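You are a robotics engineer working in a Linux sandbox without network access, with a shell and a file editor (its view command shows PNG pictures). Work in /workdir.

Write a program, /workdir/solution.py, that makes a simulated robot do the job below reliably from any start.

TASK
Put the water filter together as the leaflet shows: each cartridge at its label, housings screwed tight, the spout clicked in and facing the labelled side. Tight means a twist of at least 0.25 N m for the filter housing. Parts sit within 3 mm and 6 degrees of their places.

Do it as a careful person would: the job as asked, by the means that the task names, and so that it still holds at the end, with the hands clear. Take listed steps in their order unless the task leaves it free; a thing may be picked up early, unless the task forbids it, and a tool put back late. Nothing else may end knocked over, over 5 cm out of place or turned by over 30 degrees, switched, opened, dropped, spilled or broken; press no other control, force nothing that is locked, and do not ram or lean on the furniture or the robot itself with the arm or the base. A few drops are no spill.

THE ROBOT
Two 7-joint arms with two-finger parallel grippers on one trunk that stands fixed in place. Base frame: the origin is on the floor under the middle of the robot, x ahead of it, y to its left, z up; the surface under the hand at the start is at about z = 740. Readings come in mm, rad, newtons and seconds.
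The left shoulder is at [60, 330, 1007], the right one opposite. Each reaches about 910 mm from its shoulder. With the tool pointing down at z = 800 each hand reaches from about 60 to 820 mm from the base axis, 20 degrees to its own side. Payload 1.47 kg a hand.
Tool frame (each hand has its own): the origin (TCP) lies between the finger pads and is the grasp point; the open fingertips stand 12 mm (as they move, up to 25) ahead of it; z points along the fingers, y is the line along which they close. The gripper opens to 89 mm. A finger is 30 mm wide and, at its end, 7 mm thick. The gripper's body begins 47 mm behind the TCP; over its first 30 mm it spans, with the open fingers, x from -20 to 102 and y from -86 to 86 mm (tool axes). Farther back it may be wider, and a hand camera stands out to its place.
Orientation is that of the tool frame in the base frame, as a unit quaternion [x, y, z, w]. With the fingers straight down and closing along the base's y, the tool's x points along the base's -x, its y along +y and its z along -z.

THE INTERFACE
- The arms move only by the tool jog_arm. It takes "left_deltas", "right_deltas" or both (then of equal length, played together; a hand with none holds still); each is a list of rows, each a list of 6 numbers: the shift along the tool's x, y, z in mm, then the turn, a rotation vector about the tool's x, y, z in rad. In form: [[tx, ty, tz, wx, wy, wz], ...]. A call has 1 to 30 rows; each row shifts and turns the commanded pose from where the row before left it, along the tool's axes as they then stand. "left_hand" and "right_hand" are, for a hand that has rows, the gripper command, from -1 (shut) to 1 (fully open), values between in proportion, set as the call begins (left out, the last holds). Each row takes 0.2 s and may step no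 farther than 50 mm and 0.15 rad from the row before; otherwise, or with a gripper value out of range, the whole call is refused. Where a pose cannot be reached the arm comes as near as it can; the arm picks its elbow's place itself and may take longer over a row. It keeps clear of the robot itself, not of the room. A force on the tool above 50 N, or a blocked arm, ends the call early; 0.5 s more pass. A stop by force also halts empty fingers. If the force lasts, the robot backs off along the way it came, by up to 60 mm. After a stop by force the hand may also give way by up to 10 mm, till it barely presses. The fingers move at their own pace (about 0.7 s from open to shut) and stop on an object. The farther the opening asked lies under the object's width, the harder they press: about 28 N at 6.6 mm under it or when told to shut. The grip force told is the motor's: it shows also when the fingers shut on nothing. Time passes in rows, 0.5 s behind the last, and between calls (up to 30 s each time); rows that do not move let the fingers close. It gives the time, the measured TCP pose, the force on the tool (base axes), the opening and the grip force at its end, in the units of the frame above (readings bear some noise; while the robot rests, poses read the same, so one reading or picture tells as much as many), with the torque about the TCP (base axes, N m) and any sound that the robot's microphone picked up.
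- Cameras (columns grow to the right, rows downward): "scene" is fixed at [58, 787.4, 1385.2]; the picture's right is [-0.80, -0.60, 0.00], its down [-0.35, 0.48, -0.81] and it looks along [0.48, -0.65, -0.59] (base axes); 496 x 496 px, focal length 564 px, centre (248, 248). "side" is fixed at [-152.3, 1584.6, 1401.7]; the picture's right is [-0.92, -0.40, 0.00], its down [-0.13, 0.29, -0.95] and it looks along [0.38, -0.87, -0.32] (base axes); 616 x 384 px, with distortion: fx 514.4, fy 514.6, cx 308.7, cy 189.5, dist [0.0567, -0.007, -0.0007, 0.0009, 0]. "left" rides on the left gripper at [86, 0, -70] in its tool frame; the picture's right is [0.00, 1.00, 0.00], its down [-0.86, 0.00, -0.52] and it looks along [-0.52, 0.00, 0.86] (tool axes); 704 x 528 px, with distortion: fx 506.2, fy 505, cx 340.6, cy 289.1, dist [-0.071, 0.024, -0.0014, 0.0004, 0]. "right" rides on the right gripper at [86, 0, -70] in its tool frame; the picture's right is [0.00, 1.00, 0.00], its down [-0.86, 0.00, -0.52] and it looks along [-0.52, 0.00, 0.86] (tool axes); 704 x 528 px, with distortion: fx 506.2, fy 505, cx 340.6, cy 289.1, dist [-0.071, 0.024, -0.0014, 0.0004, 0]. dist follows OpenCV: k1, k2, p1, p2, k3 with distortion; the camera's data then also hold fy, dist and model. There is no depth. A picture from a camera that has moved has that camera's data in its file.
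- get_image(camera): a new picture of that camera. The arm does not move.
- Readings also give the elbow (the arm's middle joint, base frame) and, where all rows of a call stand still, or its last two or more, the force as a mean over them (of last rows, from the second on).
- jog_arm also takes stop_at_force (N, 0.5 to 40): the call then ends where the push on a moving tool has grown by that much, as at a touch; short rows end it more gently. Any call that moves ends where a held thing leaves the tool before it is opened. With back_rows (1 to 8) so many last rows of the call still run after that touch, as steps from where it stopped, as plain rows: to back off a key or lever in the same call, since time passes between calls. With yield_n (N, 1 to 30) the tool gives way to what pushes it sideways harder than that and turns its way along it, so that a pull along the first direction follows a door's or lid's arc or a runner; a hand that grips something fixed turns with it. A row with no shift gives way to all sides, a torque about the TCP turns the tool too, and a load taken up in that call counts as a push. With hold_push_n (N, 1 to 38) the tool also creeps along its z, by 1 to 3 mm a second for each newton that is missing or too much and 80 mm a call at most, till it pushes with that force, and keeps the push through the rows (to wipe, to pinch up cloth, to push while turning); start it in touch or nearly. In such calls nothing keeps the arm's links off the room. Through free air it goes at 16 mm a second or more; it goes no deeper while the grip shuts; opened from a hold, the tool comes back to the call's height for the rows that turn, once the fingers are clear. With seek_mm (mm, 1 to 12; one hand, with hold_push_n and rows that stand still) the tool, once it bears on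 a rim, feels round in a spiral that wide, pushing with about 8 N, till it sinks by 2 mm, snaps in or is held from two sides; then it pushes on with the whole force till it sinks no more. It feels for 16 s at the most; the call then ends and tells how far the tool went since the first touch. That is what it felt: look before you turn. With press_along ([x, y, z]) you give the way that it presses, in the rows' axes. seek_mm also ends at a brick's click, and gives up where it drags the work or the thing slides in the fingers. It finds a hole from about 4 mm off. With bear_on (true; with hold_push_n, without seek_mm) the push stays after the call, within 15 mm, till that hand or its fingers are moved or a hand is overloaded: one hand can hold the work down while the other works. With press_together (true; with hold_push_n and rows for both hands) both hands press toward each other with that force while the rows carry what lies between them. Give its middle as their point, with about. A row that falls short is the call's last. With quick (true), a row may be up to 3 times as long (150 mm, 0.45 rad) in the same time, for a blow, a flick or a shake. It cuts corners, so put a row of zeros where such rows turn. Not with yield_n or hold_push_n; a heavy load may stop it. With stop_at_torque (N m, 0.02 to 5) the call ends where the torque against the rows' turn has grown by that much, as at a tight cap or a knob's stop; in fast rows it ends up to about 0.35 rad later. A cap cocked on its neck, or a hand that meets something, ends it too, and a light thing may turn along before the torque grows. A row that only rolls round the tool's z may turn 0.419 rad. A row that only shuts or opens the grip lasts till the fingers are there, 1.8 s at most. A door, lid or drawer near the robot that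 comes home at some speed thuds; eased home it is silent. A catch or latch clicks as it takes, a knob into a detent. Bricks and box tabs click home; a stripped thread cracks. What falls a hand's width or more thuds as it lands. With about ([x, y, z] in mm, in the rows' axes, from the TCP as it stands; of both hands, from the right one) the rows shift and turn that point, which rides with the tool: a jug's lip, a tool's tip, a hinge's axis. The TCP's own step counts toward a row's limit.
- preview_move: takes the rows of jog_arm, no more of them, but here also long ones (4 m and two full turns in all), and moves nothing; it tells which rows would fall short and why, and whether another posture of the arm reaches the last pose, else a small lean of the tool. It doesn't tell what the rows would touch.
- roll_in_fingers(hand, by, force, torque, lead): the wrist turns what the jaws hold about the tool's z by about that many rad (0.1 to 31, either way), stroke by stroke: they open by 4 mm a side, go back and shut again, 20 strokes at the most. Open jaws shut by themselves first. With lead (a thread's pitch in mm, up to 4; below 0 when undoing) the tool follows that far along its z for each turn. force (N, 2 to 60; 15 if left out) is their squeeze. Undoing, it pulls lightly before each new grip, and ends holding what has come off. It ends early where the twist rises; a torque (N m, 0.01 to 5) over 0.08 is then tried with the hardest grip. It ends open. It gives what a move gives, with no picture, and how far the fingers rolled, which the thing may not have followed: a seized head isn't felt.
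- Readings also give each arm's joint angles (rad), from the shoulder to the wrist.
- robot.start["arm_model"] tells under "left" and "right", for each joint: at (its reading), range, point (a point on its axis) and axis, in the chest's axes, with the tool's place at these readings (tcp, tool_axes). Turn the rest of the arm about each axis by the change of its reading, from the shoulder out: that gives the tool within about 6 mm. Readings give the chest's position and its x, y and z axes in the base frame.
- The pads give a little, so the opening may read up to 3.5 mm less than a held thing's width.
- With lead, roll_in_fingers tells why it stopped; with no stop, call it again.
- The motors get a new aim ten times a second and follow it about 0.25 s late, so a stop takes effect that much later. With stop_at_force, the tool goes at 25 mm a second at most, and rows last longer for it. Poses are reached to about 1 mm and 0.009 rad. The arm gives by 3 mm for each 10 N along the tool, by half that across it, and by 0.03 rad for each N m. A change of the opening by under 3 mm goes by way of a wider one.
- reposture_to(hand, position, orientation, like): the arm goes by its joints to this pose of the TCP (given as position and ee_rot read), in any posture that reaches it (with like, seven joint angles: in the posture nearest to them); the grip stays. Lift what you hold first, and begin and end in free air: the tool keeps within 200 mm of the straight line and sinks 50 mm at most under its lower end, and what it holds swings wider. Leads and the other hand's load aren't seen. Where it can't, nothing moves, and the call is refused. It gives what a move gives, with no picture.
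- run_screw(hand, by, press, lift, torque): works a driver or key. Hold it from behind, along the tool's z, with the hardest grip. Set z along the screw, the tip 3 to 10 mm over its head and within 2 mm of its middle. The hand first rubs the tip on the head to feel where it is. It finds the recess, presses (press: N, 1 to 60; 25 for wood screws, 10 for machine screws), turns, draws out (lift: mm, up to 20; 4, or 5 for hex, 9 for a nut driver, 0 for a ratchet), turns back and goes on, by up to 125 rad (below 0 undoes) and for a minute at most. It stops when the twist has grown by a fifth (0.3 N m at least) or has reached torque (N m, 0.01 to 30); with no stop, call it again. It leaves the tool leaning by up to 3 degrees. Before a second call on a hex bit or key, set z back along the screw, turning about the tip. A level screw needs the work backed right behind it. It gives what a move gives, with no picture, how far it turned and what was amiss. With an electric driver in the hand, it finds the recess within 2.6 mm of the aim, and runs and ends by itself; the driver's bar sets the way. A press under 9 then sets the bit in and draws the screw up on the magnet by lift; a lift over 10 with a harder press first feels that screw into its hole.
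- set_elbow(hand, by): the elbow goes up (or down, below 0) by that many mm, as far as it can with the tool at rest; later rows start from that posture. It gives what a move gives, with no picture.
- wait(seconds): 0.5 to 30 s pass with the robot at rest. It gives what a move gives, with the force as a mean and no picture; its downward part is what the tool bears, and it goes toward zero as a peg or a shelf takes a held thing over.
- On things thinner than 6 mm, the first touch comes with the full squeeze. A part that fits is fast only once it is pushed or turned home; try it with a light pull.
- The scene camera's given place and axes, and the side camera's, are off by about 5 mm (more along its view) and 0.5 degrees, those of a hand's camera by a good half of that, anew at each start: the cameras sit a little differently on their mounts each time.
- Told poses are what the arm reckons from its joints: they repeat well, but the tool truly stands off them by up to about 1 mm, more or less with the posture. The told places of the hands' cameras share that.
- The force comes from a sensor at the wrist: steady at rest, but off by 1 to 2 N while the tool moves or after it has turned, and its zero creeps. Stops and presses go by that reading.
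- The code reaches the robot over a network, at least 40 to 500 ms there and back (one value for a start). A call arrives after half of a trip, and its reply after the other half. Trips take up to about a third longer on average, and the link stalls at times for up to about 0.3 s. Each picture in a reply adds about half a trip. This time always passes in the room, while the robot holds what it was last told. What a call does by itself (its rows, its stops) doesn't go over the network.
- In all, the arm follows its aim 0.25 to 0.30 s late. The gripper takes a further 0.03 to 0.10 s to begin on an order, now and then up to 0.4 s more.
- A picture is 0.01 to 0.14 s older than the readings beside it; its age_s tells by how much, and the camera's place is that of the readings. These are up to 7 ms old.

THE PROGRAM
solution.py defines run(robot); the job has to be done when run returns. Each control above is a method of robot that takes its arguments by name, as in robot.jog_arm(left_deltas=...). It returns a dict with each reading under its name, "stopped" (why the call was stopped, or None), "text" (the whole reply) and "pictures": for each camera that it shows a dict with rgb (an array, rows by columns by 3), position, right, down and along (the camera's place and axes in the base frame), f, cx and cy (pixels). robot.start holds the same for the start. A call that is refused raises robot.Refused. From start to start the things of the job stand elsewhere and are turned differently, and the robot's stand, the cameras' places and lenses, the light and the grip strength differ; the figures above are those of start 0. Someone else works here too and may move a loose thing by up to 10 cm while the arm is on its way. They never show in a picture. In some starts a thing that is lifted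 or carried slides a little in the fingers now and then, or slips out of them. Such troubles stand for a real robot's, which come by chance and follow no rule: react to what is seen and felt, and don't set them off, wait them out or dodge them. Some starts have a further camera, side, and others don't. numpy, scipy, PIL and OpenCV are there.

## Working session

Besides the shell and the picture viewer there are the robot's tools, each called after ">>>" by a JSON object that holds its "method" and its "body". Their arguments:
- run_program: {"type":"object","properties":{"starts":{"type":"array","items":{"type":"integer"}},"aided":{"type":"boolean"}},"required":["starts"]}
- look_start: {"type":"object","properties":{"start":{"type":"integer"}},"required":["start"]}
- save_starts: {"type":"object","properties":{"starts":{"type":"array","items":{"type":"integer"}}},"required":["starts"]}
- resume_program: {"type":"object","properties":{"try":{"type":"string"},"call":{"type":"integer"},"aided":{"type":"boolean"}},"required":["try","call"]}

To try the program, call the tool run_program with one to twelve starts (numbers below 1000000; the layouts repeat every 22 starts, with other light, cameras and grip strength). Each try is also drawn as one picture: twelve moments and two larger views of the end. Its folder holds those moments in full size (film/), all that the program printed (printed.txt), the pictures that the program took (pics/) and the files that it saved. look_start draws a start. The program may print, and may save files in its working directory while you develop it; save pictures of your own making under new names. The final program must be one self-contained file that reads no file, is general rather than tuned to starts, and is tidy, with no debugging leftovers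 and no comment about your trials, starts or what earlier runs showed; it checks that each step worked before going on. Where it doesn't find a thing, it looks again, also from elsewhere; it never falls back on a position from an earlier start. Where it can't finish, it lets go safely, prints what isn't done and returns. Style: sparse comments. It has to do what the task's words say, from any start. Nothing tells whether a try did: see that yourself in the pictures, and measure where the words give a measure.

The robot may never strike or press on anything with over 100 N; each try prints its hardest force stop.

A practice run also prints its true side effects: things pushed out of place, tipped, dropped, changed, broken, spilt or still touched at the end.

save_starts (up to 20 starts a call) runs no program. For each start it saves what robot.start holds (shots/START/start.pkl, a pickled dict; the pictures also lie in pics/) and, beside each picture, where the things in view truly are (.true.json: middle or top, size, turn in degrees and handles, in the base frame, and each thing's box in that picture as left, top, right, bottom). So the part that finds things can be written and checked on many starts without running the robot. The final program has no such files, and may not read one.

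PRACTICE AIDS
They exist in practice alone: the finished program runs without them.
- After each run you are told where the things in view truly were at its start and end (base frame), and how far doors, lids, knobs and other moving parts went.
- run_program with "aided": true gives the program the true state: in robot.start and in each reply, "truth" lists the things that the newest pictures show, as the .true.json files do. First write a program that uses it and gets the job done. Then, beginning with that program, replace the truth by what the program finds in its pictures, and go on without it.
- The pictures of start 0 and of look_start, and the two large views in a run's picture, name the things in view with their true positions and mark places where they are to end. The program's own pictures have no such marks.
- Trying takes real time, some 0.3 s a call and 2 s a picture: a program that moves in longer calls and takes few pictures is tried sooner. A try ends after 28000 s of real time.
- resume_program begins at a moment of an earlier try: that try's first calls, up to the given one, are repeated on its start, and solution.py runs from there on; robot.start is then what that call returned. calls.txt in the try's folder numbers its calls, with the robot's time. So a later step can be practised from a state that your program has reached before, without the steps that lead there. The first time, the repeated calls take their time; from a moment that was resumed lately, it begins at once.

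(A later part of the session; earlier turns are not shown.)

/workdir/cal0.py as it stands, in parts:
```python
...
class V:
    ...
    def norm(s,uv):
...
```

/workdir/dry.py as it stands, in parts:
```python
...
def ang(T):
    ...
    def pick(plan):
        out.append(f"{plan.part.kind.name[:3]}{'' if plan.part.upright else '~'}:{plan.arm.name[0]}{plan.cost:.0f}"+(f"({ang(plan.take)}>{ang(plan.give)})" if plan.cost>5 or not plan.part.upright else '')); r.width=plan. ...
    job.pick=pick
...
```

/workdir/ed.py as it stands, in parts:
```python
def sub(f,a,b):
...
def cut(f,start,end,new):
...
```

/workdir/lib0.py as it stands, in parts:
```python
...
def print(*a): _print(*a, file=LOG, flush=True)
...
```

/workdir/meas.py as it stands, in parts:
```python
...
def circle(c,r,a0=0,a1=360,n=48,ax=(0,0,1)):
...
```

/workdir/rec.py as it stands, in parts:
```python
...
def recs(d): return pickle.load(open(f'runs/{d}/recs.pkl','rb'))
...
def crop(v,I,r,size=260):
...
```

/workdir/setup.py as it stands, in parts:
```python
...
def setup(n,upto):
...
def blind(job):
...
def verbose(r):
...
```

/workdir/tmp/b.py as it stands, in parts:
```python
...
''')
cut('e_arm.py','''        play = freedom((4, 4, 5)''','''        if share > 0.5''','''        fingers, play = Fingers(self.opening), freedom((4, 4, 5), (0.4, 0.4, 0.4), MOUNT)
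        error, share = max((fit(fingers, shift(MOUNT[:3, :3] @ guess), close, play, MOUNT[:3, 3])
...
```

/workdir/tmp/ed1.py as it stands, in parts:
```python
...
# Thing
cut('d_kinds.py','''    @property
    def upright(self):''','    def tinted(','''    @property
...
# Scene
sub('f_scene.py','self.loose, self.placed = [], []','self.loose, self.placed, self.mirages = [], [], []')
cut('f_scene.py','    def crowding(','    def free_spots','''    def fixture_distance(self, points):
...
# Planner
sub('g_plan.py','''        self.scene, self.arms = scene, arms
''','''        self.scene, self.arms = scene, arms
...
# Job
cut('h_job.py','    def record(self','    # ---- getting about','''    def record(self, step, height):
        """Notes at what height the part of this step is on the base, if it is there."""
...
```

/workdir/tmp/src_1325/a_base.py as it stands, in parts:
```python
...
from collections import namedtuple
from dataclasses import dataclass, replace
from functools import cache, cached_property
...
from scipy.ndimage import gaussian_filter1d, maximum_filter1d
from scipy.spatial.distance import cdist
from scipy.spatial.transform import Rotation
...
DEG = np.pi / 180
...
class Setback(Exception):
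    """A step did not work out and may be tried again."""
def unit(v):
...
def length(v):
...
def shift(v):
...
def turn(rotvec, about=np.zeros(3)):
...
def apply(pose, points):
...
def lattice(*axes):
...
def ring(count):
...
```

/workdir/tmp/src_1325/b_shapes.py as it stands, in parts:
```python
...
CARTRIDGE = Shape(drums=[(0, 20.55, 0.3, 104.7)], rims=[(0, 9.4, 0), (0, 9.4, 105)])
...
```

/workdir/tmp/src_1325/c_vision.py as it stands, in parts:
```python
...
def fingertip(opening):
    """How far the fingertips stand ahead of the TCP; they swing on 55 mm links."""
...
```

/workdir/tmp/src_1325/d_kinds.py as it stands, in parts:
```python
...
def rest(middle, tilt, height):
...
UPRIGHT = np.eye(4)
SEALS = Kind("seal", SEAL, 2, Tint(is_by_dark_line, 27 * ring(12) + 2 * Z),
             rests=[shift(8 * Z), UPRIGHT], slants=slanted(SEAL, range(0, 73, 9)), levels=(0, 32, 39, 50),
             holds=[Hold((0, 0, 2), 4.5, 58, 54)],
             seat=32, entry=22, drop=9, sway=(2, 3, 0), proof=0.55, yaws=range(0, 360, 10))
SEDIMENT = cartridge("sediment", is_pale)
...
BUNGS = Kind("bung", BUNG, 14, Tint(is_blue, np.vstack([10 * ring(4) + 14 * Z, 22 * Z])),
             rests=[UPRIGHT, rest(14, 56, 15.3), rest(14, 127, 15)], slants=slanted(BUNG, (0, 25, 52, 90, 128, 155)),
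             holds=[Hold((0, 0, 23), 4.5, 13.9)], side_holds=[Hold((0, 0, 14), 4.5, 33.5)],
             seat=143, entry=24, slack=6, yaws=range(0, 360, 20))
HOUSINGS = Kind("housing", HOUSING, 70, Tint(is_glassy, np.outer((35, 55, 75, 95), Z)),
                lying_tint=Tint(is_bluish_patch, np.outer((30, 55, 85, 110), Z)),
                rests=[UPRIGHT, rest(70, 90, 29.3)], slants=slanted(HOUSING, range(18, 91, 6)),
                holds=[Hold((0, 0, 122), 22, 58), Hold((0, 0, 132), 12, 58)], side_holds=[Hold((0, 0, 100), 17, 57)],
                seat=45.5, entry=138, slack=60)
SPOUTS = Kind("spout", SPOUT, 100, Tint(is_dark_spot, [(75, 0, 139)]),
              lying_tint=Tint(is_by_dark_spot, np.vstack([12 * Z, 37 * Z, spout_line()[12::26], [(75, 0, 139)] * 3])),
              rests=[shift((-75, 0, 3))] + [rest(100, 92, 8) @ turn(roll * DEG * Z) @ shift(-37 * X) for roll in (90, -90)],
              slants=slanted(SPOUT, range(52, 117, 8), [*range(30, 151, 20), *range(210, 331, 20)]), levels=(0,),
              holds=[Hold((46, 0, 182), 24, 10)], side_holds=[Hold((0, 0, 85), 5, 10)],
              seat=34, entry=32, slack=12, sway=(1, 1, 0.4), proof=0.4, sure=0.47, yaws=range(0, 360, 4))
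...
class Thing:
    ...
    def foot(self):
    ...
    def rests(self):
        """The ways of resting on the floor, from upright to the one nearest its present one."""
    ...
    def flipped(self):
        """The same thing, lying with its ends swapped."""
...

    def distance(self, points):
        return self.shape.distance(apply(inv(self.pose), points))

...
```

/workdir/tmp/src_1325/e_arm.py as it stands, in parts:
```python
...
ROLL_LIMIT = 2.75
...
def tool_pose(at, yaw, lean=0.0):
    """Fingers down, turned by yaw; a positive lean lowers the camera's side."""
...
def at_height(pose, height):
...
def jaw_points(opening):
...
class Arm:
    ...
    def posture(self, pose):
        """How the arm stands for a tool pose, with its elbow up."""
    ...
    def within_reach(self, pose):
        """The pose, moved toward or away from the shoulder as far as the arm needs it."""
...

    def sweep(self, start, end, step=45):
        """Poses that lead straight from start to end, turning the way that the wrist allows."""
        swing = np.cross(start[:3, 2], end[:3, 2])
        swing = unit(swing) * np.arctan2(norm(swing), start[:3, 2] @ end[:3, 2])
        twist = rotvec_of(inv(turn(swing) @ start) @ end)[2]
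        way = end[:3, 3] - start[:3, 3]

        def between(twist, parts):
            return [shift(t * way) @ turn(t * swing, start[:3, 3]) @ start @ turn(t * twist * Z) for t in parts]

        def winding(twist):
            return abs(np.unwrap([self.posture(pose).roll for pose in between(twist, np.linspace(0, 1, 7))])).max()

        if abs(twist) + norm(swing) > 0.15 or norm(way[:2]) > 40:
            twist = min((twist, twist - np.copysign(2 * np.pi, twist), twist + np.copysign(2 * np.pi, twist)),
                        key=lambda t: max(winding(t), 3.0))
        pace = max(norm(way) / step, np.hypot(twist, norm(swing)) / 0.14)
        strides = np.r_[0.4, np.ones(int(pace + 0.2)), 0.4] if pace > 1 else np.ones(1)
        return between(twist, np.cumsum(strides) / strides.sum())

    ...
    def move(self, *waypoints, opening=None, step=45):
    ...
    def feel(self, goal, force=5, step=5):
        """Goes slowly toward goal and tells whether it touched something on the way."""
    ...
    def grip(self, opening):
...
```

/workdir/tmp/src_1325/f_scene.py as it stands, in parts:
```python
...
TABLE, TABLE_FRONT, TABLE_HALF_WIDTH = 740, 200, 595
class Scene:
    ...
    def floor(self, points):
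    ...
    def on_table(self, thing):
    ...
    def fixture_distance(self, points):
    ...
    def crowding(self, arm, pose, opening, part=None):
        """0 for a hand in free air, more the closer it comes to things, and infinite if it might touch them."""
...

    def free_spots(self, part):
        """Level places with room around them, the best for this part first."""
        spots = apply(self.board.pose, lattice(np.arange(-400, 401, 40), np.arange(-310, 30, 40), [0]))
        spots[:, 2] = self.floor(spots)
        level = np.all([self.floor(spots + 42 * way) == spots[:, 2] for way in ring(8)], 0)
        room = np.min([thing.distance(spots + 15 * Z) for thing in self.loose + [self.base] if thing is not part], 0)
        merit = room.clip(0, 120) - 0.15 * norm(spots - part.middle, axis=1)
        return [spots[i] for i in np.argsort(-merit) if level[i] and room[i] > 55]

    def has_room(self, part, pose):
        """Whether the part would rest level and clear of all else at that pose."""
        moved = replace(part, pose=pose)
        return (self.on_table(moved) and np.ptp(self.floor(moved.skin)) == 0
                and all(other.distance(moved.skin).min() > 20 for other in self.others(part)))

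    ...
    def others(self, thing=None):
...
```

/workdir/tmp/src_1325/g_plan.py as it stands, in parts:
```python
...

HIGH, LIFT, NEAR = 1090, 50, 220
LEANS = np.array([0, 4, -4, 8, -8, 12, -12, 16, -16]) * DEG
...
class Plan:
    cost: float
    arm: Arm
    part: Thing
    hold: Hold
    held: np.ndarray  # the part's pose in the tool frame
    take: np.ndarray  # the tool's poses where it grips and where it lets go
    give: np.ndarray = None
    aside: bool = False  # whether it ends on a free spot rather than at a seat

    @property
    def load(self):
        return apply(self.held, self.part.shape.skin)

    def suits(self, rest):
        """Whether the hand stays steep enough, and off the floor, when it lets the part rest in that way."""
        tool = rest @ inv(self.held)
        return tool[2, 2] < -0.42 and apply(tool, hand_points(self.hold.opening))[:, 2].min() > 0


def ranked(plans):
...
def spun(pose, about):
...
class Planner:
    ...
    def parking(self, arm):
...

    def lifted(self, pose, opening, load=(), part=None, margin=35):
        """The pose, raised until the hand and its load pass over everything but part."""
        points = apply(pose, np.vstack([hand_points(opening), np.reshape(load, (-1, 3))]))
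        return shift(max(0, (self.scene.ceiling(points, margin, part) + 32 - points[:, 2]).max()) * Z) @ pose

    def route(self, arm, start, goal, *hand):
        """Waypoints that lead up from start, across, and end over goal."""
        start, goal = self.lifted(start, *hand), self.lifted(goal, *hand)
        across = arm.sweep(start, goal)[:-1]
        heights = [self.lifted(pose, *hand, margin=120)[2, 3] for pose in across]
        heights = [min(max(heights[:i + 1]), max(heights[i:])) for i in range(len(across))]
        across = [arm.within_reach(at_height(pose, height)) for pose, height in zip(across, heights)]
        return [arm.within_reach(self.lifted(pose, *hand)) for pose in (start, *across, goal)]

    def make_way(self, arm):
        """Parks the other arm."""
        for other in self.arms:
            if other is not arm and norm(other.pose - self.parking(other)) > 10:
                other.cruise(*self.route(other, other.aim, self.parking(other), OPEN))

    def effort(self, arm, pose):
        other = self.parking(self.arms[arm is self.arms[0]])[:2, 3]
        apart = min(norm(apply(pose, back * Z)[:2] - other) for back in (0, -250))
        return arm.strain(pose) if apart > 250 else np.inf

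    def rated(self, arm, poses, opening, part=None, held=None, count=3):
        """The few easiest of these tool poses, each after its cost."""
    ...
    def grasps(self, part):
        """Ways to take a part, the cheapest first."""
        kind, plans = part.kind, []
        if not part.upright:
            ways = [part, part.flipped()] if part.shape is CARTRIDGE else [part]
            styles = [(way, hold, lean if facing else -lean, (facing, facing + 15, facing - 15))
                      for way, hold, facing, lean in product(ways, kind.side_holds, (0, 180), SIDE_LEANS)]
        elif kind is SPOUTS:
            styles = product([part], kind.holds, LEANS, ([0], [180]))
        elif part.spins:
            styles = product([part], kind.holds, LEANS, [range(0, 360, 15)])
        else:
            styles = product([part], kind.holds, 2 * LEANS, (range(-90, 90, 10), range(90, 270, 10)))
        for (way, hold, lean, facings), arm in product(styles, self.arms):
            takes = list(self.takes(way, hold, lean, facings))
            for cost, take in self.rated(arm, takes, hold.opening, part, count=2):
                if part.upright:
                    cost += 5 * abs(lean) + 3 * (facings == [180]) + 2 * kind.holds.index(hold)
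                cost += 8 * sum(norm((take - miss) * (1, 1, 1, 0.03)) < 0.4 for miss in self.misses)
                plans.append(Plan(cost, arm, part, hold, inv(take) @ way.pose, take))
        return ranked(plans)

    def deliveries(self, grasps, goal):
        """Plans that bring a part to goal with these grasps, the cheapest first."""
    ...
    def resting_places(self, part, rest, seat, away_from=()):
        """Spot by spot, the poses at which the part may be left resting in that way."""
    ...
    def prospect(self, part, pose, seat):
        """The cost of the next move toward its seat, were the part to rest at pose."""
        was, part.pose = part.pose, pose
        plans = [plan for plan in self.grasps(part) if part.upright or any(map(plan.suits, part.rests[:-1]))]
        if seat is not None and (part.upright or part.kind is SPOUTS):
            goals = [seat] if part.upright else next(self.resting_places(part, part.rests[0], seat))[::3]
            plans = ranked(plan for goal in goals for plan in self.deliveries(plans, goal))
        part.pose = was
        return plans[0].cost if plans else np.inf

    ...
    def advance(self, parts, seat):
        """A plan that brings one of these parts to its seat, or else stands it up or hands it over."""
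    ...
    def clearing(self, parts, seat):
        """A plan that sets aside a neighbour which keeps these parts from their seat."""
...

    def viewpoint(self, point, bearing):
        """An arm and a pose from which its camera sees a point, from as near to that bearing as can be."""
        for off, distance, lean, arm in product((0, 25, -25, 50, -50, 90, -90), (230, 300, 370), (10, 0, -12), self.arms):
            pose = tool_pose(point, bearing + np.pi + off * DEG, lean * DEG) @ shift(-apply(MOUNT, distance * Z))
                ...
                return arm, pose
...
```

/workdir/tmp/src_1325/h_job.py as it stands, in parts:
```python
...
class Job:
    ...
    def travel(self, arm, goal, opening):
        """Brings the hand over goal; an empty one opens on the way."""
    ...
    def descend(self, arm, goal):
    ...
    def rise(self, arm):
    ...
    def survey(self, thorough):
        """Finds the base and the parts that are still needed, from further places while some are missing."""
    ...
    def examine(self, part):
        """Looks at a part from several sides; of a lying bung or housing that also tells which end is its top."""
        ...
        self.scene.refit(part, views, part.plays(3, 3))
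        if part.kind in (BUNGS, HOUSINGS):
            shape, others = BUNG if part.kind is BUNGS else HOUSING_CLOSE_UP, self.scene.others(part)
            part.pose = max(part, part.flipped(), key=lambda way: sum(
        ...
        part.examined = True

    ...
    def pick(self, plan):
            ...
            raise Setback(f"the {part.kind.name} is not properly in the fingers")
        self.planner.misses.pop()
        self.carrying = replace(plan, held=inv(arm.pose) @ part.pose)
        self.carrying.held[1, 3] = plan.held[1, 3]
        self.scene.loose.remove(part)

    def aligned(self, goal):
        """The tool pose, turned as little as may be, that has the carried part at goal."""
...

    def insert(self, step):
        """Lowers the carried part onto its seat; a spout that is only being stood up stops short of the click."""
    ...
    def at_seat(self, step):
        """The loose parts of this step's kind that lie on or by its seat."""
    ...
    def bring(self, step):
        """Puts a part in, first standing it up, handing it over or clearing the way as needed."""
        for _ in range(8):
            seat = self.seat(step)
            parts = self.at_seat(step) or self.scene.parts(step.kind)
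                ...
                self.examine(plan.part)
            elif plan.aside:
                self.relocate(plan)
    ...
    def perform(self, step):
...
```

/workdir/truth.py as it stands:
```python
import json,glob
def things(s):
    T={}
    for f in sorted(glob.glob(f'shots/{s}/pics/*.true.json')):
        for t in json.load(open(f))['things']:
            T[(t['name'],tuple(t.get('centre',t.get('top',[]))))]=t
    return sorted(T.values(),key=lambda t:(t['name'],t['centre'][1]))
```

```bash
cd /workdir && ./lg 029_start81 335 372 170 | grep -v "near\|end share"; ./lg 029_start86 112 127 200 | grep -v near; python3 -c "
from PIL import Image
im=Image.open('runs/029_start83/film.png'); w,h=im.size; im.crop((0,600,w,h)).save('tmp/v.png')"
```

```text
335 l [593.8,89.6,931.4] op 73.6 F [0.0,0.3,-0.2] M [-4 0 1.] 
336 in_place housing at place 2
337 fit#114 base base ok 69/69 mv [-0.2 0.2 -0.1] yaw -89.7 err [-0.7 1.3 0.2] yaw -90.0
337 fit#115 in_place hous ok 58 mv [0.3 -0.1 -5.7] err [-0.5 1.1 -1.5] 
337 perform housing at place 3
337 pick housing right cost 2.1 take [642.3 -163.7 868.8] 315/12 give [592.6 6.4 914.9] 90/12
341 fit#116 part hous ok 70/71 mv [0.5 -1 0.2] err [-0.4 0.4 -0.2] 
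344 fit#117 part hous ok 66/67 mv [0 -0 0.1] err [-0.3 0.4 -0.1] 
347 r [642.8,-164.4,869.9] op 58.5 F [-0.3,0.0,0.2] M [0 -3 -1.] 
347 insert housing at place 3
351 fit#118 load hous 66/68 mv [0.2 0.9 -0.1] tilt 0.4 err [-0.7 -0.5 0.1] tilt 1
351 fit#119 base base ok 83/84 mv [0.8 0.4 0.3] yaw -89.7 err [0.1 1.6 0.5] yaw -90.0
354 fit#120 load hous 72/74 mv [0.2 -0.2 -0.] tilt 0.2 err [-0.4 -0.2 -0.1] tilt 1
354 fit#121 base base ok 79/79 mv [0.2 -0.1 0.2] yaw -89.8 err [0.3 1.5 0.7] yaw -90.0
357 r [593.4,5.1,915.9] op 58.5 F [0.1,-0.2,0.1] M [2 3 0.] stopped in row 30 (right hand): the force on the tool change 
357 release 
358 r [593.4,5.1,915.9] op 72.5 F [-0.1,0.1,-0.1] M [-1 0 0.] 
359 in_place housing at place 3
360 fit#122 base base ok 84/84 mv [0 0.1 0.1] yaw -89.7 err [0.2 1.6 0.8] yaw -90.0
360 fit#123 in_place hous ok 72 mv [-0.2 -0.3 4.9] err [-0.6 1.3 0.7] 
360 tighten housing at place 3
363 fit#124 base base ok 71/70 mv [-0.7 -0.4 0.1] yaw -89.7 err [-0.5 1.2 0.9] yaw -90.0
366 roll_in_fingers r [593.5,5.5,929.3] op 72.8 F [0.0,-1.1,-2.6] M [14 -5 2.] ['fingers rolled: 18.85']
367 roll_in_fingers r [586.1,6.2,932.7] op 73.6 F [-0.1,-0.2,-0.2] M [2 -1 0.] the twist at the wrist rose to the torque asked for ['fingers rolled: 3.718']
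368 r [586.1,6.2,932.7] op 73.6 F [-0.2,-0.1,-0.1] M [1 -3 1.] 
369 in_place housing at place 3
370 fit#125 base base ok 62/82 mv [-8.3 -1.3 -0.9] yaw -92.8 err [-0.5 -0.2 0.] yaw -93.0
370 fit#126 in_place hous ok 58 mv [-0.1 0.4 0.3] err [-0.5 0.3 4.3] 
112 in_place sediment cartridge at place 1
113 fit#32 base base ok 77/78 mv [0.6 -0 0.3] yaw -90.1 err [1.3 0.6 0.6] yaw -90.0
113 fit#33 in_place sedi ok 74 mv [-0.3 0.2 1.] err [1.1 0.8 1.1] 
113 perform carbon cartridge at place 2
113 pick carbon cartridge left cost 0.3 take [443.4 602.9 818.2] 210/0 give [594.3 140.6 877.3] 105/0
116 fit#34 part carb ok 89/89 mv [0.3 2.3 0.] err [0.8 1.2 -0.] 
119 fit#36 part carb ok 86/87 mv [-0.2 -0 0.1] err [0.6 1.2 0.1] 
122 l [443.4,604.8,819.4] op 42.2 F [-0.1,-0.2,0.0] M [4 -3 1.] 
122 insert carbon cartridge at place 2
124 l [547.1,285.3,959.3] op 0.0 F [0.3,0.9,0.1] M [-12 -1 0.] stopped in row 14 (left hand): the held thing left the tool; heard: thud 
124 SETBACK the left arm did not get where it was sent (stopped in row 14 (left hand): the held thing left the tool; the commanded pose is now the measured one) ['insert:1625','travel:1386','cruise:90
124 free_hands 
124 set_down 
125 l [546.5,284.7,1011.1] op 0.0 F [0.2,0.4,0.2] M [-6 2 0.] heard: thud 
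125 SETBACK the carbon cartridge has slipped out of the fingers ['set_down:1591','travel:1385','check_grip:1545']
126 l [546.4,284.9,1010.6] op 11.8 F [0.1,0.2,0.2] M [-2 1 -1.] 
```

View /workdir/tmp/v.png

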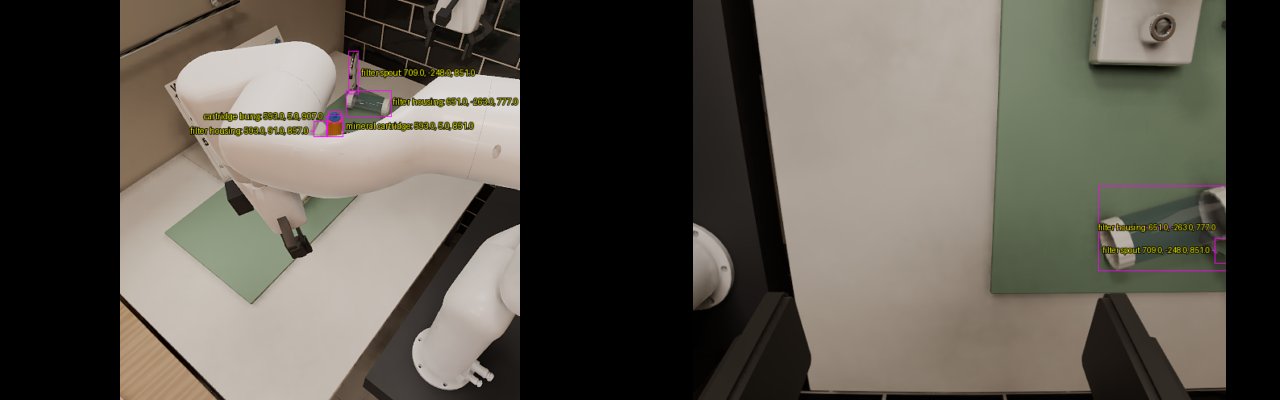

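```bash
cd /workdir && cat > tmp/a.py <<'E'
import pickle,glob,numpy as np,re
from truth import things
for f in sorted(glob.glob('runs/02[029]*/recs.pkl')+glob.glob('runs/019*/recs.pkl')):
    R=pickle.load(open(f,'rb')); P={}
    for r in R:
        for v in r.get('survey') or r['views']: P[v['pic']['n']]=v['pic']['truth'] or []
    n=int(re.findall(r'start(\d+)',f)[0])
    picks=[(int(l[1:].split()[0]),np.array([float(x) for x in re.findall(r'take \[(.*?)\]',l)[0].split()])) for l in open(f.replace('recs.pkl','log.txt')) if ' pick ' in l and 'take' in l]
    T0=[t for k in (n%22,n%22+22) if k<40 for t in things(k)]; by=[t for t in T0 if t['name']=='filter base'][0]['centre'][1]
    seen=[(t['name'],np.array(t['centre'])) for t in T0]; out=[]
    for k in sorted(P):
        for t in P[k]:
            c=np.array(t['centre'])
            if t['name'].split()[-1] not in('cartridge','bung','housing'): continue
            if abs(c[2]-{'cartridge':796,'bung':759,'housing':816}[t['name'].split()[-1]])>5 and t.get('tilt',0)!=90: continue
            d=min([np.linalg.norm(c-p) for nm,p in seen if nm==t['name']]+[999])
            if d>15 and c[2]<830: out.append(f"{k}:{t['name'].split()[-1][:4]}{c[:2].astype(int)}{'~' if t.get('tilt',0)>9 else ''}d{d:.0f}"); seen.append((t['name'],c))
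    print(f[5:-9],*out)
E
./py tmp/a.py
```

```text
019_start24
019_start28 112:cart[392 269]~d102 326:hous[ 586 -145]d60
019_start35 225:bung[506 381]~d86 246:bung[545 375]d39
019_start36 225:bung[504 427]~d95 267:bung[544 427]d40 320:hous[386 -96]~d120 342:hous[346 -54]d72
019_start41 115:cart[337  48]~d280 157:cart[345  25]d39 288:bung[724 417]~d35 380:bung[625 428]~d65 401:bung[585 425]d40 443:hous[347 -55]d230 465:hous[417  10]d96
019_start43
020_start45 315:hous[ 381 -138]~d83 320:hous[ 377 -138]~d23 341:hous[ 342 -136]d43
020_start49
020_start52 105:cart[384  61]~d256 113:cart[384  61]~d33 144:cart[344  61]~d40 152:cart[345  60]~d33
020_start54 314:hous[ 389 -149]~d82 319:hous[ 393 -149]~d23 340:hous[ 389 -108]d45
020_start56 333:hous[381 -20]d42
020_start59 359:hous[ 350 -111]~d123 430:hous[ 341 -104]~d32 438:hous[344 -97]~d15 459:hous[341 -53]d52
022_start60
022_start61 136:cart[505 423]d165
022_start62
022_start64
022_start69 269:hous[343  44]d207
022_start70 330:hous[ 489 -130]~d105 410:hous[ 540 -170]~d38 415:hous[ 540 -170]~d25 437:hous[ 500 -169]d44
022_start75
022_start77
029_start80 194:bung[514 283]~d166 251:bung[382 376]~d46 282:bung[623 338]~d122 303:bung[286 376]~d96 371:bung[614 416]~d79 392:bung[621 378]d39 441:hous[384 -64]~d153 446:hous[384 -63]~d23 466:hous[ 259 -118]~d137 519:hous[303 -27]~d89 544:hous[302 -23]d42
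029_start81 241:hous[ 376 -134]~d106 246:hous[ 376 -133]~d24 267:hous[337 -53]d92
029_start82
029_start83 138:cart[502 421]d164 330:hous[ 651 -263]~d117
029_start84
029_start85 114:cart[287 165]~d179 154:cart[301 147]~d38 284:bung[509 250]d138 346:hous[381 -14]d235
029_start86 133:bung[648 606]~d48
029_start87 200:cart[384 486]~d82
```

```bash
cd /workdir && python3 - <<'E'
from ed import *
sub('a_base.py','from scipy.spatial.distance','from scipy.sparse.csgraph import dijkstra\nfrom scipy.spatial.distance')
sub('a_base.py','from dataclasses import','from contextlib import contextmanager\nfrom dataclasses import')
sub('d_kinds.py','rests=[UPRIGHT, rest(14, 56, 15.3), rest(14, 127, 15)], slants','rests=[UPRIGHT, rest(14, 56, 15.3), rest(14, 127, 15), rest(14, 180, 16)],\n             slants')
sub('d_kinds.py','''    def distance(self, points):
        return self.shape''','''    @contextmanager
    def supposed_at(self, pose):
        was, self.pose = self.pose, pose
        yield
        self.pose = was

    def distance(self, points):
        return self.shape''')
cut('f_scene.py','    def free_spots(','    def has_room(','''    def room(self, points, part):
        return np.min([thing.distance(points) for thing in self.others(part)] + [self.fixture_distance(points)], 0)

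    def level(self, points, radius):
        return np.all([self.floor(points + radius * way) == self.floor(points) for way in ring(8)], 0)

    def brink(self, points):
        """1 at the table's open edges, and less away from them."""
        return np.exp(np.maximum(TABLE_FRONT - points[:, 0], points[:, 1] - self.wall - 2 * TABLE_HALF_WIDTH) / 120)

    def lane(self, ends, radius, part, toll):
        """A line between two points along which a load would do the least harm if it fell."""
        grid = apply(self.board.pose, lattice(np.arange(-550, 551, 25), np.arange(-370, 131, 25), [0]))
        nodes = np.vstack([ends, grid]) * (1, 1, 0) + (TABLE + 23) * Z
        risk = (1 + 10 * np.exp((radius - self.room(nodes, part)).clip(max=0) / 15)
                + 2 * ~self.level(nodes, radius) + 4 * self.brink(nodes) + toll(nodes))
        spans = cdist(nodes, nodes) + 1
        onward = dijkstra(spans * np.where(spans < 60, risk + risk[:, None], 200), indices=1, return_predecessors=True)[1]
        line = [0]
        while line[-1] != 1:
            line.append(onward[line[-1]])
        return nodes[line]

    def free_spots(self, part):
        """Level places with room around them, the best for this part first."""
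        spots = apply(self.board.pose, lattice(np.arange(-400, 401, 40), np.arange(-310, 30, 40), [0]))
        spots[:, 2] = self.floor(spots)
        level, room = self.level(spots, 42), self.room(spots + 15 * Z, part)
        merit = room.clip(0, 120) - 0.15 * norm(spots - part.middle, axis=1) - 60 * self.brink(spots)
        return [spots[i] for i in np.argsort(-merit) if level[i] and room[i] > 55]

''')
sub('g_plan.py','HIGH, LIFT, NEAR = 1090, 50, 220','HIGH, LIFT, NEAR, CARRYING_STEP = 1090, 45, 220, 20')
cut('g_plan.py','    def route(','    def make_way(','''    def detour(self, arm, start, goal, load, part):
        """Poses that carry a load slowly, low and around things."""
        def toll(points):
            reach, apart = (norm((points - place)[:, :2], axis=1) for place in (arm.shoulder, self.parked(arm)))
            return ((abs(reach - 490) - 160).clip(0) + (300 - apart).clip(0)) / 5

        ends = [apply(pose, load.mean(0)) for pose in (start, goal)]
        line = self.scene.lane(ends, np.ptp(apply(start, load)[:, :2], axis=0).max() / 2, part, toll)
        run = np.r_[0, np.cumsum(length(np.diff(line, axis=0)))]
        poses = arm.sweep(start, goal, CARRYING_STEP, run[-1])
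        shares = np.linspace(0, 1, len(poses) + 1)[1:]
        offsets = np.transpose([np.interp(shares * run[-1], run, axis) for axis in line.T])
        poses_along = [shift(offset - apply(pose, load.mean(0))) @ pose for offset, pose in zip(offsets, poses)]
        low = min(start[2, 3], goal[2, 3])
        poses_along = [at_height(pose, low) for pose in poses_along]
        return poses_along if all(abs(arm.posture(pose).roll) < ROLL_LIMIT + 0.1 for pose in poses_along) else poses

    def route(self, arm, start, goal, opening, load=(), part=None):
        """Waypoints that lead up from start, across, and end over goal."""
        hand = opening, load, part
        start, goal = self.lifted(start, *hand), self.lifted(goal, *hand)
        across, margin = (self.detour(arm, start, goal, load, part), 35) if len(load) else (arm.sweep(start, goal), 120)
        heights = [self.lifted(pose, *hand, margin)[2, 3] for pose in across[:-1]]
        heights = [min(max(heights[:i + 2]), max(heights[max(i - 1, 0):])) for i in range(len(heights))]
        across = [arm.within_reach(at_height(pose, height)) for pose, height in zip(across, heights)]
        return [arm.within_reach(self.lifted(pose, *hand)) for pose in (start, *across, goal)]

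''')
sub('g_plan.py','''    def lifted(self, pose''','''    def parked(self, arm):
        """Where the other hand waits while this arm works."""
        return self.parking(self.arms[arm is self.arms[0]])[:3, 3]

    def lifted(self, pose''')
sub('g_plan.py','''        other = self.parking(self.arms[arm is self.arms[0]])[:2, 3]
''','''        other = self.parked(arm)[:2]
''')
sub('e_arm.py','def sweep(self, start, end, step=45):','def sweep(self, start, end, step=45, distance=0):')
sub('e_arm.py','pace = max(norm(way) / step,','pace = max(norm(way) / step, distance / step,')
sub('g_plan.py','''        kind, plans = part.kind, []
        if not part.upright:
            ways = [part, part.flipped()] if part.shape is CARTRIDGE else [part]
''','''        kind, plans = part.kind, []
        if any(spout.upright and spout.distance(part.skin).min() < 3 for spout in self.scene.parts(SPOUTS) if spout is not part):
            return []
        if not part.upright:
            ways = [part, part.flipped()] if part.shape is CARTRIDGE else [part]
            ways = [replace(part, pose=pose) for pose in spun(part.pose, part.foot)[::3]] if part.spins else ways
''')
cut('g_plan.py','''        was, part.pose = part.pose, pose
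''','''        return plans[0].cost if plans else np.inf''','''        with part.supposed_at(pose):
            plans = [plan for plan in self.grasps(part) if part.upright or any(map(plan.suits, part.rests[:-1]))]
            if seat is not None and (part.upright or part.kind is SPOUTS):
                goals = [seat] if part.upright else next(self.resting_places(part, part.rests[0], seat))[::3]
                plans = ranked(plan for goal in goals for plan in self.deliveries(plans, goal))
''')
sub('g_plan.py','''    def viewpoint(self''','''    def pushers(self, part, way):
        """Tool poses that have the shut fingers just behind a part, the lowest first."""
        jaws, heights = jaw_points(0), part.skin[:, 2]
        lowest = max(heights.min(), self.scene.floor(part.skin).max()) + 2
        for height in np.unique(np.linspace(lowest, max(lowest, heights.max() - 6), 4)):
            poses = []
            for yaw, lean in product(range(0, 360, 30), (0, 20, -20, 35, -35)):
                pose = tool_pose(part.middle, part.yaw + yaw * DEG, lean * DEG) @ shift(-fingertip(0) * Z)
                pose = shift((height - apply(pose, jaws)[:, 2].min()) * Z) @ pose
                while part.distance(apply(pose, jaws)).min() < 4:
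                    pose = shift(-2 * way) @ pose
                poses.append(pose)
            yield poses

    def shove(self, part):
        """A plan to push a part that cannot be taken where it lies to a place with more room."""
        scene, skin, offers = self.scene, part.skin, []
        tightest = min(scene.room(skin, part).min(), 6) - 4
        ways = apply(turn(part.yaw * Z), ring(8 if part.upright or part.kind is BUNGS else 4))
        for way, far in product(ways, (40, 80)):
            rooms = [scene.room(skin + t * way, part) for t in range(10, far + 1, 10)]
            before = scene.floor([part.middle])
            with part.supposed_at(shift(far * way) @ part.pose):
                if np.min(rooms) > tightest and scene.on_table(part) and scene.floor([part.middle + 10 * way]) == before:
                    ease = min([plan.cost for plan in self.grasps(part)] + [30])
                    offers.append((ease - rooms[-1].clip(0, 80).mean() / 4 + 40 * scene.brink(part.skin).max(), way, far))
        for cost, way, far in sorted(offers, key=lambda offer: offer[0]):
            for poses, arm in product(self.pushers(part, way), self.arms):
                for _, start in self.rated(arm, poses, 0, part, count=6):
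                    if all(self.can_push(arm, start, part, shift(t * way)) for t in range(20, far + 1, 20)):
                        return Plan(cost, arm, part, None, inv(start) @ part.pose, start, shift((far + 5) * way) @ start)
        return None

    def can_push(self, arm, start, part, move):
        with part.supposed_at(move @ part.pose):
            return self.effort(arm, move @ start) + self.scene.crowding(arm, move @ start, 0, part) < np.inf

    def viewpoint(self''')
sub('h_job.py','''        self.planner.misses.pop()
''','''        self.planner.misses.pop()
        if plan.hold in BUNGS.holds and arm.opening > plan.hold.width + 1.2:
            arm.grip(opening)
            part.pose, part.examined = part.flipped().pose, True
            raise Setback("the bung stands with its wider end, the plug, up")
''')
sub('h_job.py','''    def insert(self, step):''','''    def push(self, plan):
        arm = plan.arm
        self.travel(arm, plan.take, 0)
        self.descend(arm, shift(4 * Z) @ plan.take)
        if arm.feel(plan.take, 3, 1):
            arm.move(shift(1.5 * Z) @ arm.aim)
        arm.feel(at_height(plan.give, arm.aim[2, 3]), 6, 3)
        arm.move(shift(4 * unit((plan.take - plan.give)[:3, 3])) @ arm.aim)
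        self.rise(arm)
        self.scene.loose.remove(plan.part)
        self.survey(thorough=True)

    def insert(self, step):''')
cut('h_job.py','''        for _ in range(8):
            seat = self.seat(step)''','''            elif plan.aside:''','''        planner = self.planner
        for _ in range(10):
            seat = self.seat(step)
            parts = self.at_seat(step) or self.scene.parts(step.kind)
            plan = parts and (planner.advance(parts, seat) or planner.clearing(parts, seat)
                              or next(filter(None, map(planner.shove, parts)), None))
            if not plan:
                break
            if plan.part.doubtful or not (plan.hold or plan.part.examined):
                self.examine(plan.part)
            elif not plan.hold:
                self.push(plan)
''')
sub('h_job.py','if part.kind in (BUNGS, HOUSINGS):\n            shape','if part.kind in (BUNGS, HOUSINGS) and not part.upright:\n            shape')
sub('g_plan.py','    hold: Hold\n','    hold: Hold  # None if the part is only pushed\n')
E
cat > lanes.py <<'E'
"""draw carry lanes of dry runs"""
from setup import *
tiles=[]
for n in map(int,sys.argv[1:]):
    r,job,sc=setup(n,0); blind(job); by=sc.base.foot[1]
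    I=np.full((330,620,3),255,np.uint8); px=lambda p:(int(310-(p[1]-by)/2),int(330-(p[0]-170)/2))
    cv2.rectangle(I,px((453,by-430)),px((773,by+430)),(200,230,200),-1)
    for t in sc.others():
        for p in t.skin: cv2.circle(I,px(p),1,(120,120,120),-1)
    op=job.pick
    def pick(plan): r.width=plan.hold.width; op(plan)
    job.pick=pick; oc=Arm.cruise
    def cruise(s,*w,**k):
        if job.carrying and job.carrying.arm is s:
            P=[apply(p,job.carrying.load) for p in (s.aim,*w)]
            for a,b in zip(P,P[1:]):
                h=np.clip((b[:,2].min()-780)/150,0,1); cv2.line(I,px(a.mean(0)),px(b.mean(0)),(int(255*(1-h)),0,int(255*h)),1,cv2.LINE_AA); cv2.circle(I,px(b.mean(0)),2,(int(255*(1-h)),0,int(255*h)),-1)
        oc(s,*w,**k)
    Arm.cruise=cruise; t0=time.time()
    for st in job.steps: job.perform(st)
    Arm.cruise=oc; print(n,r.notes,round(r.wallmin),r.rep,round(time.time()-t0),flush=True); tiles.append(I)
cv2.imwrite('tmp/lanes_%s.png'%sys.argv[1],np.vstack(tiles))
E
./py lanes.py 0 20 & ./py lanes.py 17 3; wait; python3 -c "
import cv2,numpy as np
cv2.imwrite('tmp/v.png',np.hstack([cv2.imread('tmp/lanes_0.png'),cv2.imread('tmp/lanes_17.png')]))"
```

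```text
17 set() 90 3 57
0 {'FLIP'} 93 24 111
3 set() 86 4 73
20 set() 88 8 75
```

View /workdir/tmp/v.png

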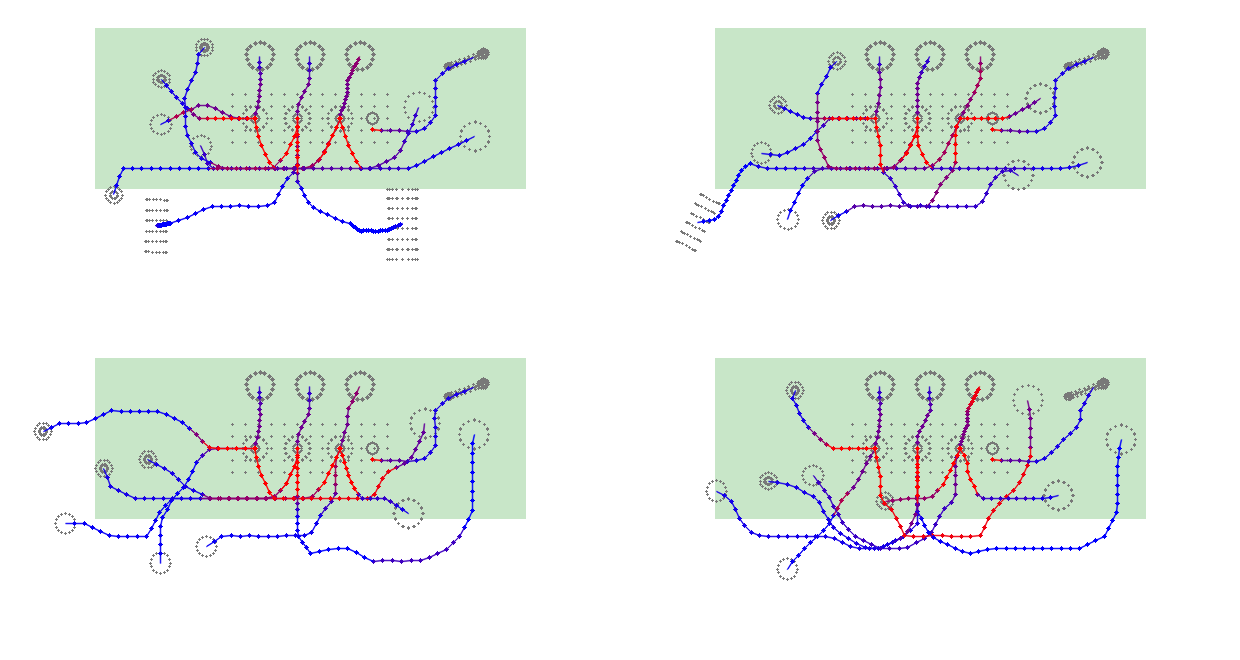

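```bash
cd /workdir && cat > tmp/a.py <<'E'
from setup import *
r,job,sc=setup(0,9); blind(job); verbose(r)
op=job.pick
def pick(plan): print('PICK',plan.arm.name,plan.take[:3,3],ang(plan.take),plan.give[:3,3],ang(plan.give)); r.width=plan.hold.width; op(plan)
job.pick=pick
for st in job.steps[9:11]: job.perform(st); print(r.notes,r.rep)
E
./py tmp/a.py > tmp/o.txt & 
cat > cover.py <<'E'
"""coverage of recovery plans: one part dropped at random, half of them rolled against something"""
from setup import *
kind={'c':SEDIMENT,'b':BUNGS,'h':HOUSINGS,'s':SPOUTS,'r':SEALS}[sys.argv[1]]
for n in range(int(sys.argv[2]),int(sys.argv[3])):
    rng=np.random.default_rng(n); lay=int(rng.integers(22))
    upto={SEDIMENT:3,BUNGS:8,HOUSINGS:11,SPOUTS:12,SEALS:2}[kind]
    r,job,sc=setup(lay,upto); blind(job); part=sc.parts(kind)[0]; by=sc.base.foot[1]
    while True:
        p=np.array([rng.uniform(250,790),by+rng.uniform(-480,480),0.]); p[2]=sc.floor(p[None])[0]
        pose=shift(p)@turn(rng.uniform(0,6.3)*Z if n%4!=3 else rng.integers(4)*np.pi/2*Z)@kind.rests[rng.integers(1,len(kind.rests))]
        sk=apply(pose,kind.shape.skin); gap=sc.room(sk,part).min()
        if sc.on_table(replace(part,pose=pose)) and 0<gap<(3 if n%2 else 999): break
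    part.pose=pose; out=[]; op=job.pick
    def pick(plan):
        out.append(f"{plan.part.kind.name[:3]}{'' if plan.part.upright else '~'}:{plan.arm.name[0]}{plan.cost:.0f}"); r.width=plan.hold.width; op(plan)
    def push(plan):
        out.append(f'PUSH{(plan.give-plan.take)[:2,3].round()}{plan.arm.name[0]}({ang(plan.take)})'); r.width=0
        job.survey=lambda thorough:0; Job.push(job,plan); plan.part.pose=plan.give@plan.held; sc.loose.append(plan.part)
    job.pick=pick; job.push=push; t0=time.time(); head=f'{n} L{lay} at {p[0]:.0f},{p[1]-by:.0f} yaw {part.yaw/DEG:.0f} r{len(part.rests)-1} gap {gap:.0f}'; r.notes=set()
    try: job.bring(job.steps[upto])
    except Setback as e: out.append('FAIL '+str(e))
    print(head,*out,*r.notes,f'{time.time()-t0:.0f}s',flush=True)
E
timeout 500 ./py cover.py h 0 24; cat tmp/o.txt
```

```text
0 L18 at 396,-441 yaw 6 r1 gap 249 hou~:r4 hou:r2 26s
1 L10 at 723,-27 yaw 99 r1 gap 1 hou~:l7 hou:l2 24s
2 L18 at 411,302 yaw 33 r1 gap 168 hou~:l3 hou:l1 16s
3 L17 at 567,228 yaw -90 r1 gap 3 PUSH[-85.   0.]l(240/35) hou~:l5 hou:l2 21s
4 L15 at 526,457 yaw 29 r1 gap 252 hou~:l3 hou:l2 20s
5 L14 at 756,54 yaw 87 r1 gap 0 PUSH[-45.   3.]l(147/-20) hou~:l4 hou~:l3 hou:l2 24s
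6 L9 at 435,-126 yaw 135 r1 gap 40 hou~:r2 hou:r1 30s
7 L20 at 685,169 yaw 90 r1 gap 2 hou~:l2 hou:l1 18s
8 L15 at 451,-377 yaw 173 r1 gap 184 hou~:r2 hou~:r2 hou:r1 18s
9 L9 at 721,-160 yaw 144 r1 gap 1 hou~:r2 hou~:r3 hou:r1 22s
10 L17 at 362,315 yaw 54 r1 gap 215 hou~:l4 hou:l2 20s
11 L2 at 691,47 yaw -90 r1 gap 2 PUSH[ 0. 85.]l(90/-35) PUSH[ 0. 85.]l(90/-35) hou~:l1 hou~:l3 hou:l2 32s
12 L13 at 439,-259 yaw -118 r1 gap 73 hou~:r4 hou:r1 18s
13 L19 at 735,-392 yaw 14 r1 gap 1 PUSH[-44. -11.]r(224/-35) PUSH[44. 11.]r(284/35) PUSH[-44. -11.]r(224/-35) PUSH[44. 11.]r(284/35) PUSH[-44. -11.]r(224/-35) PUSH[44. 11.]r(284/35) PUSH[-44. -11.]r(224/-35) PUSH[44. 11.]r(284/35) PUSH[-44. -11.]r(224/-35) FAIL no housing is in reach 34s
14 L3 at 445,195 yaw -50 r1 gap 32 hou~:l3 hou~:l2 hou:l1 15s
15 L20 at 706,53 yaw -90 r1 gap 1 hou~:r10 hou:l1 28s
16 L11 at 483,-390 yaw 126 r1 gap 175 hou~:r3 hou:r1 16s
17 L16 at 719,-202 yaw -134 r1 gap 2 FAIL no housing is in reach 4s
18 L19 at 637,-210 yaw 30 r1 gap 18 PUSH[-74. -42.]l(180/-35) hou~:r8 hou:r1 19s
19 L12 at 710,-67 yaw 90 r1 gap 1 hou~:l5 hou:l2 20s
20 L19 at 499,-363 yaw -171 r1 gap 136 hou~:r2 hou~:r2 hou:r1 15s
21 L6 at 684,-364 yaw -76 r1 gap 0 PUSH[-11.  44.]r(164/0) PUSH[-11.  44.]r(74/0) PUSH[-11.  44.]r(74/35) PUSH[-82. -21.]r(314/20) hou~:r3 hou:r1 32s
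22 L16 at 358,-395 yaw -124 r1 gap 234 hou~:r10 hou:r1 17s
PICK left [ 616.  -103.2  869.2] 105/-12 [593.2 225.  914.7] 165/-12
l pick>travel>cruise>move 105/-12 [ 616. -103.  941.] q [ 0.8  0.8 -0.3  1.1  0.4  1.2 -0.8] minq6 1.14
l bring>pick>pick>feel 105/-12 [ 616. -103.  869.] q [ 0.8  0.8 -0.3  1.2  0.4  1.  -0.9] minq6 1.02
l insert>travel>cruise>move 165/-12 [ 593.  225. 1073.] q [ 0.9  0.1 -0.7  1.7  0.1  1.1 -0.1] minq6 0.81
l perform>bring>insert>feel 165/-12 [593. 225. 980.] q [ 0.9  0.1 -0.7  2.   0.1  0.9 -0.2] minq6 0.89
l perform>bring>insert>feel 165/-12 [593. 225. 906.] q [ 0.9  0.2 -0.7  2.1  0.2  0.7 -0.2] minq6 0.7
l <module>>perform>release>move 165/-12 [593. 225. 967.] q [ 0.9  0.1 -0.7  2.   0.1  0.9 -0.2] minq6 0.7
l perform>tighten>descend>feel 165/0 [593. 225. 938.] q [ 0.8  0.3 -0.7  1.8  0.2  1.1 -0.2] minq6 1.11
set() 3
l workable>make_way>cruise>move 55/-14 [ 340.  450. 1090.] q [ 0.5 -0.6 -0.7  2.1 -0.2  1.7 -2.3] minq6 1.24
r view_of>travel>cruise>move 90/10 [ 382. -124.  890.] q [-0.6 -0.5  1.   2.5  0.7  0.9  1.5] minq6 0.93
r view_of>travel>cruise>move 180/10 [436. -70. 890.] q [-0.5  0.3  1.1  2.1 -0.2  1.1  0.7] minq6 0.97
r travel>make_way>cruise>move 305/-14 [ 340. -290. 1090.] q [-0.4 -0.6  0.2  2.2  0.3  1.7 -2.3] minq6 1.09
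l view_of>travel>cruise>move 270/10 [382. -16. 890.] q [0.  0.  0.7 2.3 0.1 0.7 2.2] minq6 0.71
l workable>make_way>cruise>move 55/-14 [ 340.  450. 1090.] q [ 0.4 -0.5 -0.7  2.1 -0.2  1.7 -2.3] minq6 0.71
PICK right [349.3 -70.  774.2] 0/38 [379.5  35.  842.7] 180/-52
r pick>travel>cruise>move 0/38 [349. -70. 853.] q [-0.4 -1.   1.6  2.7  1.2  0.4 -2.9] minq6 0.39
r relocate>pick>pick>feel 0/38 [349. -70. 774.] q [ 0.4  0.1  0.4  2.7 -1.7  0.5 -0.7] minq6 0.43
r set_down>travel>cruise>move 180/-52 [380.  35. 875.] q [ 0.6  0.1  0.6  2.4 -1.5  0.8  2.3] minq6 0.47
r bring>relocate>set_down>feel 180/-52 [380.  35. 831.] q [ 0.6  0.2  0.5  2.4 -1.6  0.9  2.4] minq6 0.84
r relocate>set_down>release>move 180/-52 [380.  35. 917.] q [ 0.5 -0.   0.6  2.4 -1.3  0.8  2.1] minq6 0.8
PICK left [383.   35.  861.2] 135/0 [593.  140.  914.7] 105/0
r travel>make_way>cruise>move 305/-14 [ 340. -290. 1090.] q [ 0.3 -0.6 -0.2  2.2  0.1  1.6 -2.1] minq6 0.37
l pick>travel>cruise>move 135/0 [383.  35. 930.] q [ 0.4 -0.1  0.4  2.2  0.   1.  -0.1] minq6 0.98
l bring>pick>pick>feel 135/0 [383.  35. 861.] q [ 0.4  0.   0.4  2.3 -0.   0.8 -0. ] minq6 0.78
l insert>travel>cruise>move 105/0 [ 593.  140. 1088.] q [ 0.2  0.3  0.2  1.3 -0.1  1.5 -0.9] minq6 0.91
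l bring>insert>descend>feel 105/0 [ 593.  140. 1053.] q [ 0.2  0.3  0.2  1.4 -0.   1.4 -0.9] minq6 1.43
l perform>bring>insert>feel 105/0 [593. 140. 980.] q [ 0.2  0.3  0.2  1.6 -0.1  1.2 -0.9] minq6 1.23
l perform>bring>insert>feel 105/0 [593. 140. 906.] q [ 0.2  0.4  0.1  1.7 -0.1  1.  -0.9] minq6 1.04
l <module>>perform>release>move 105/0 [593. 140. 964.] q [ 0.2  0.3  0.2  1.6 -0.1  1.2 -0.9] minq6 1.04
l tighten>travel>cruise>move 150/0 [593. 140. 984.] q [ 0.3  0.3  0.1  1.6 -0.   1.2 -0.2] minq6 1.24
l perform>tighten>descend>feel 150/0 [593. 140. 938.] q [ 0.3  0.3  0.1  1.7 -0.   1.1 -0.2] minq6 1.12
{'FLIP'} 22
```

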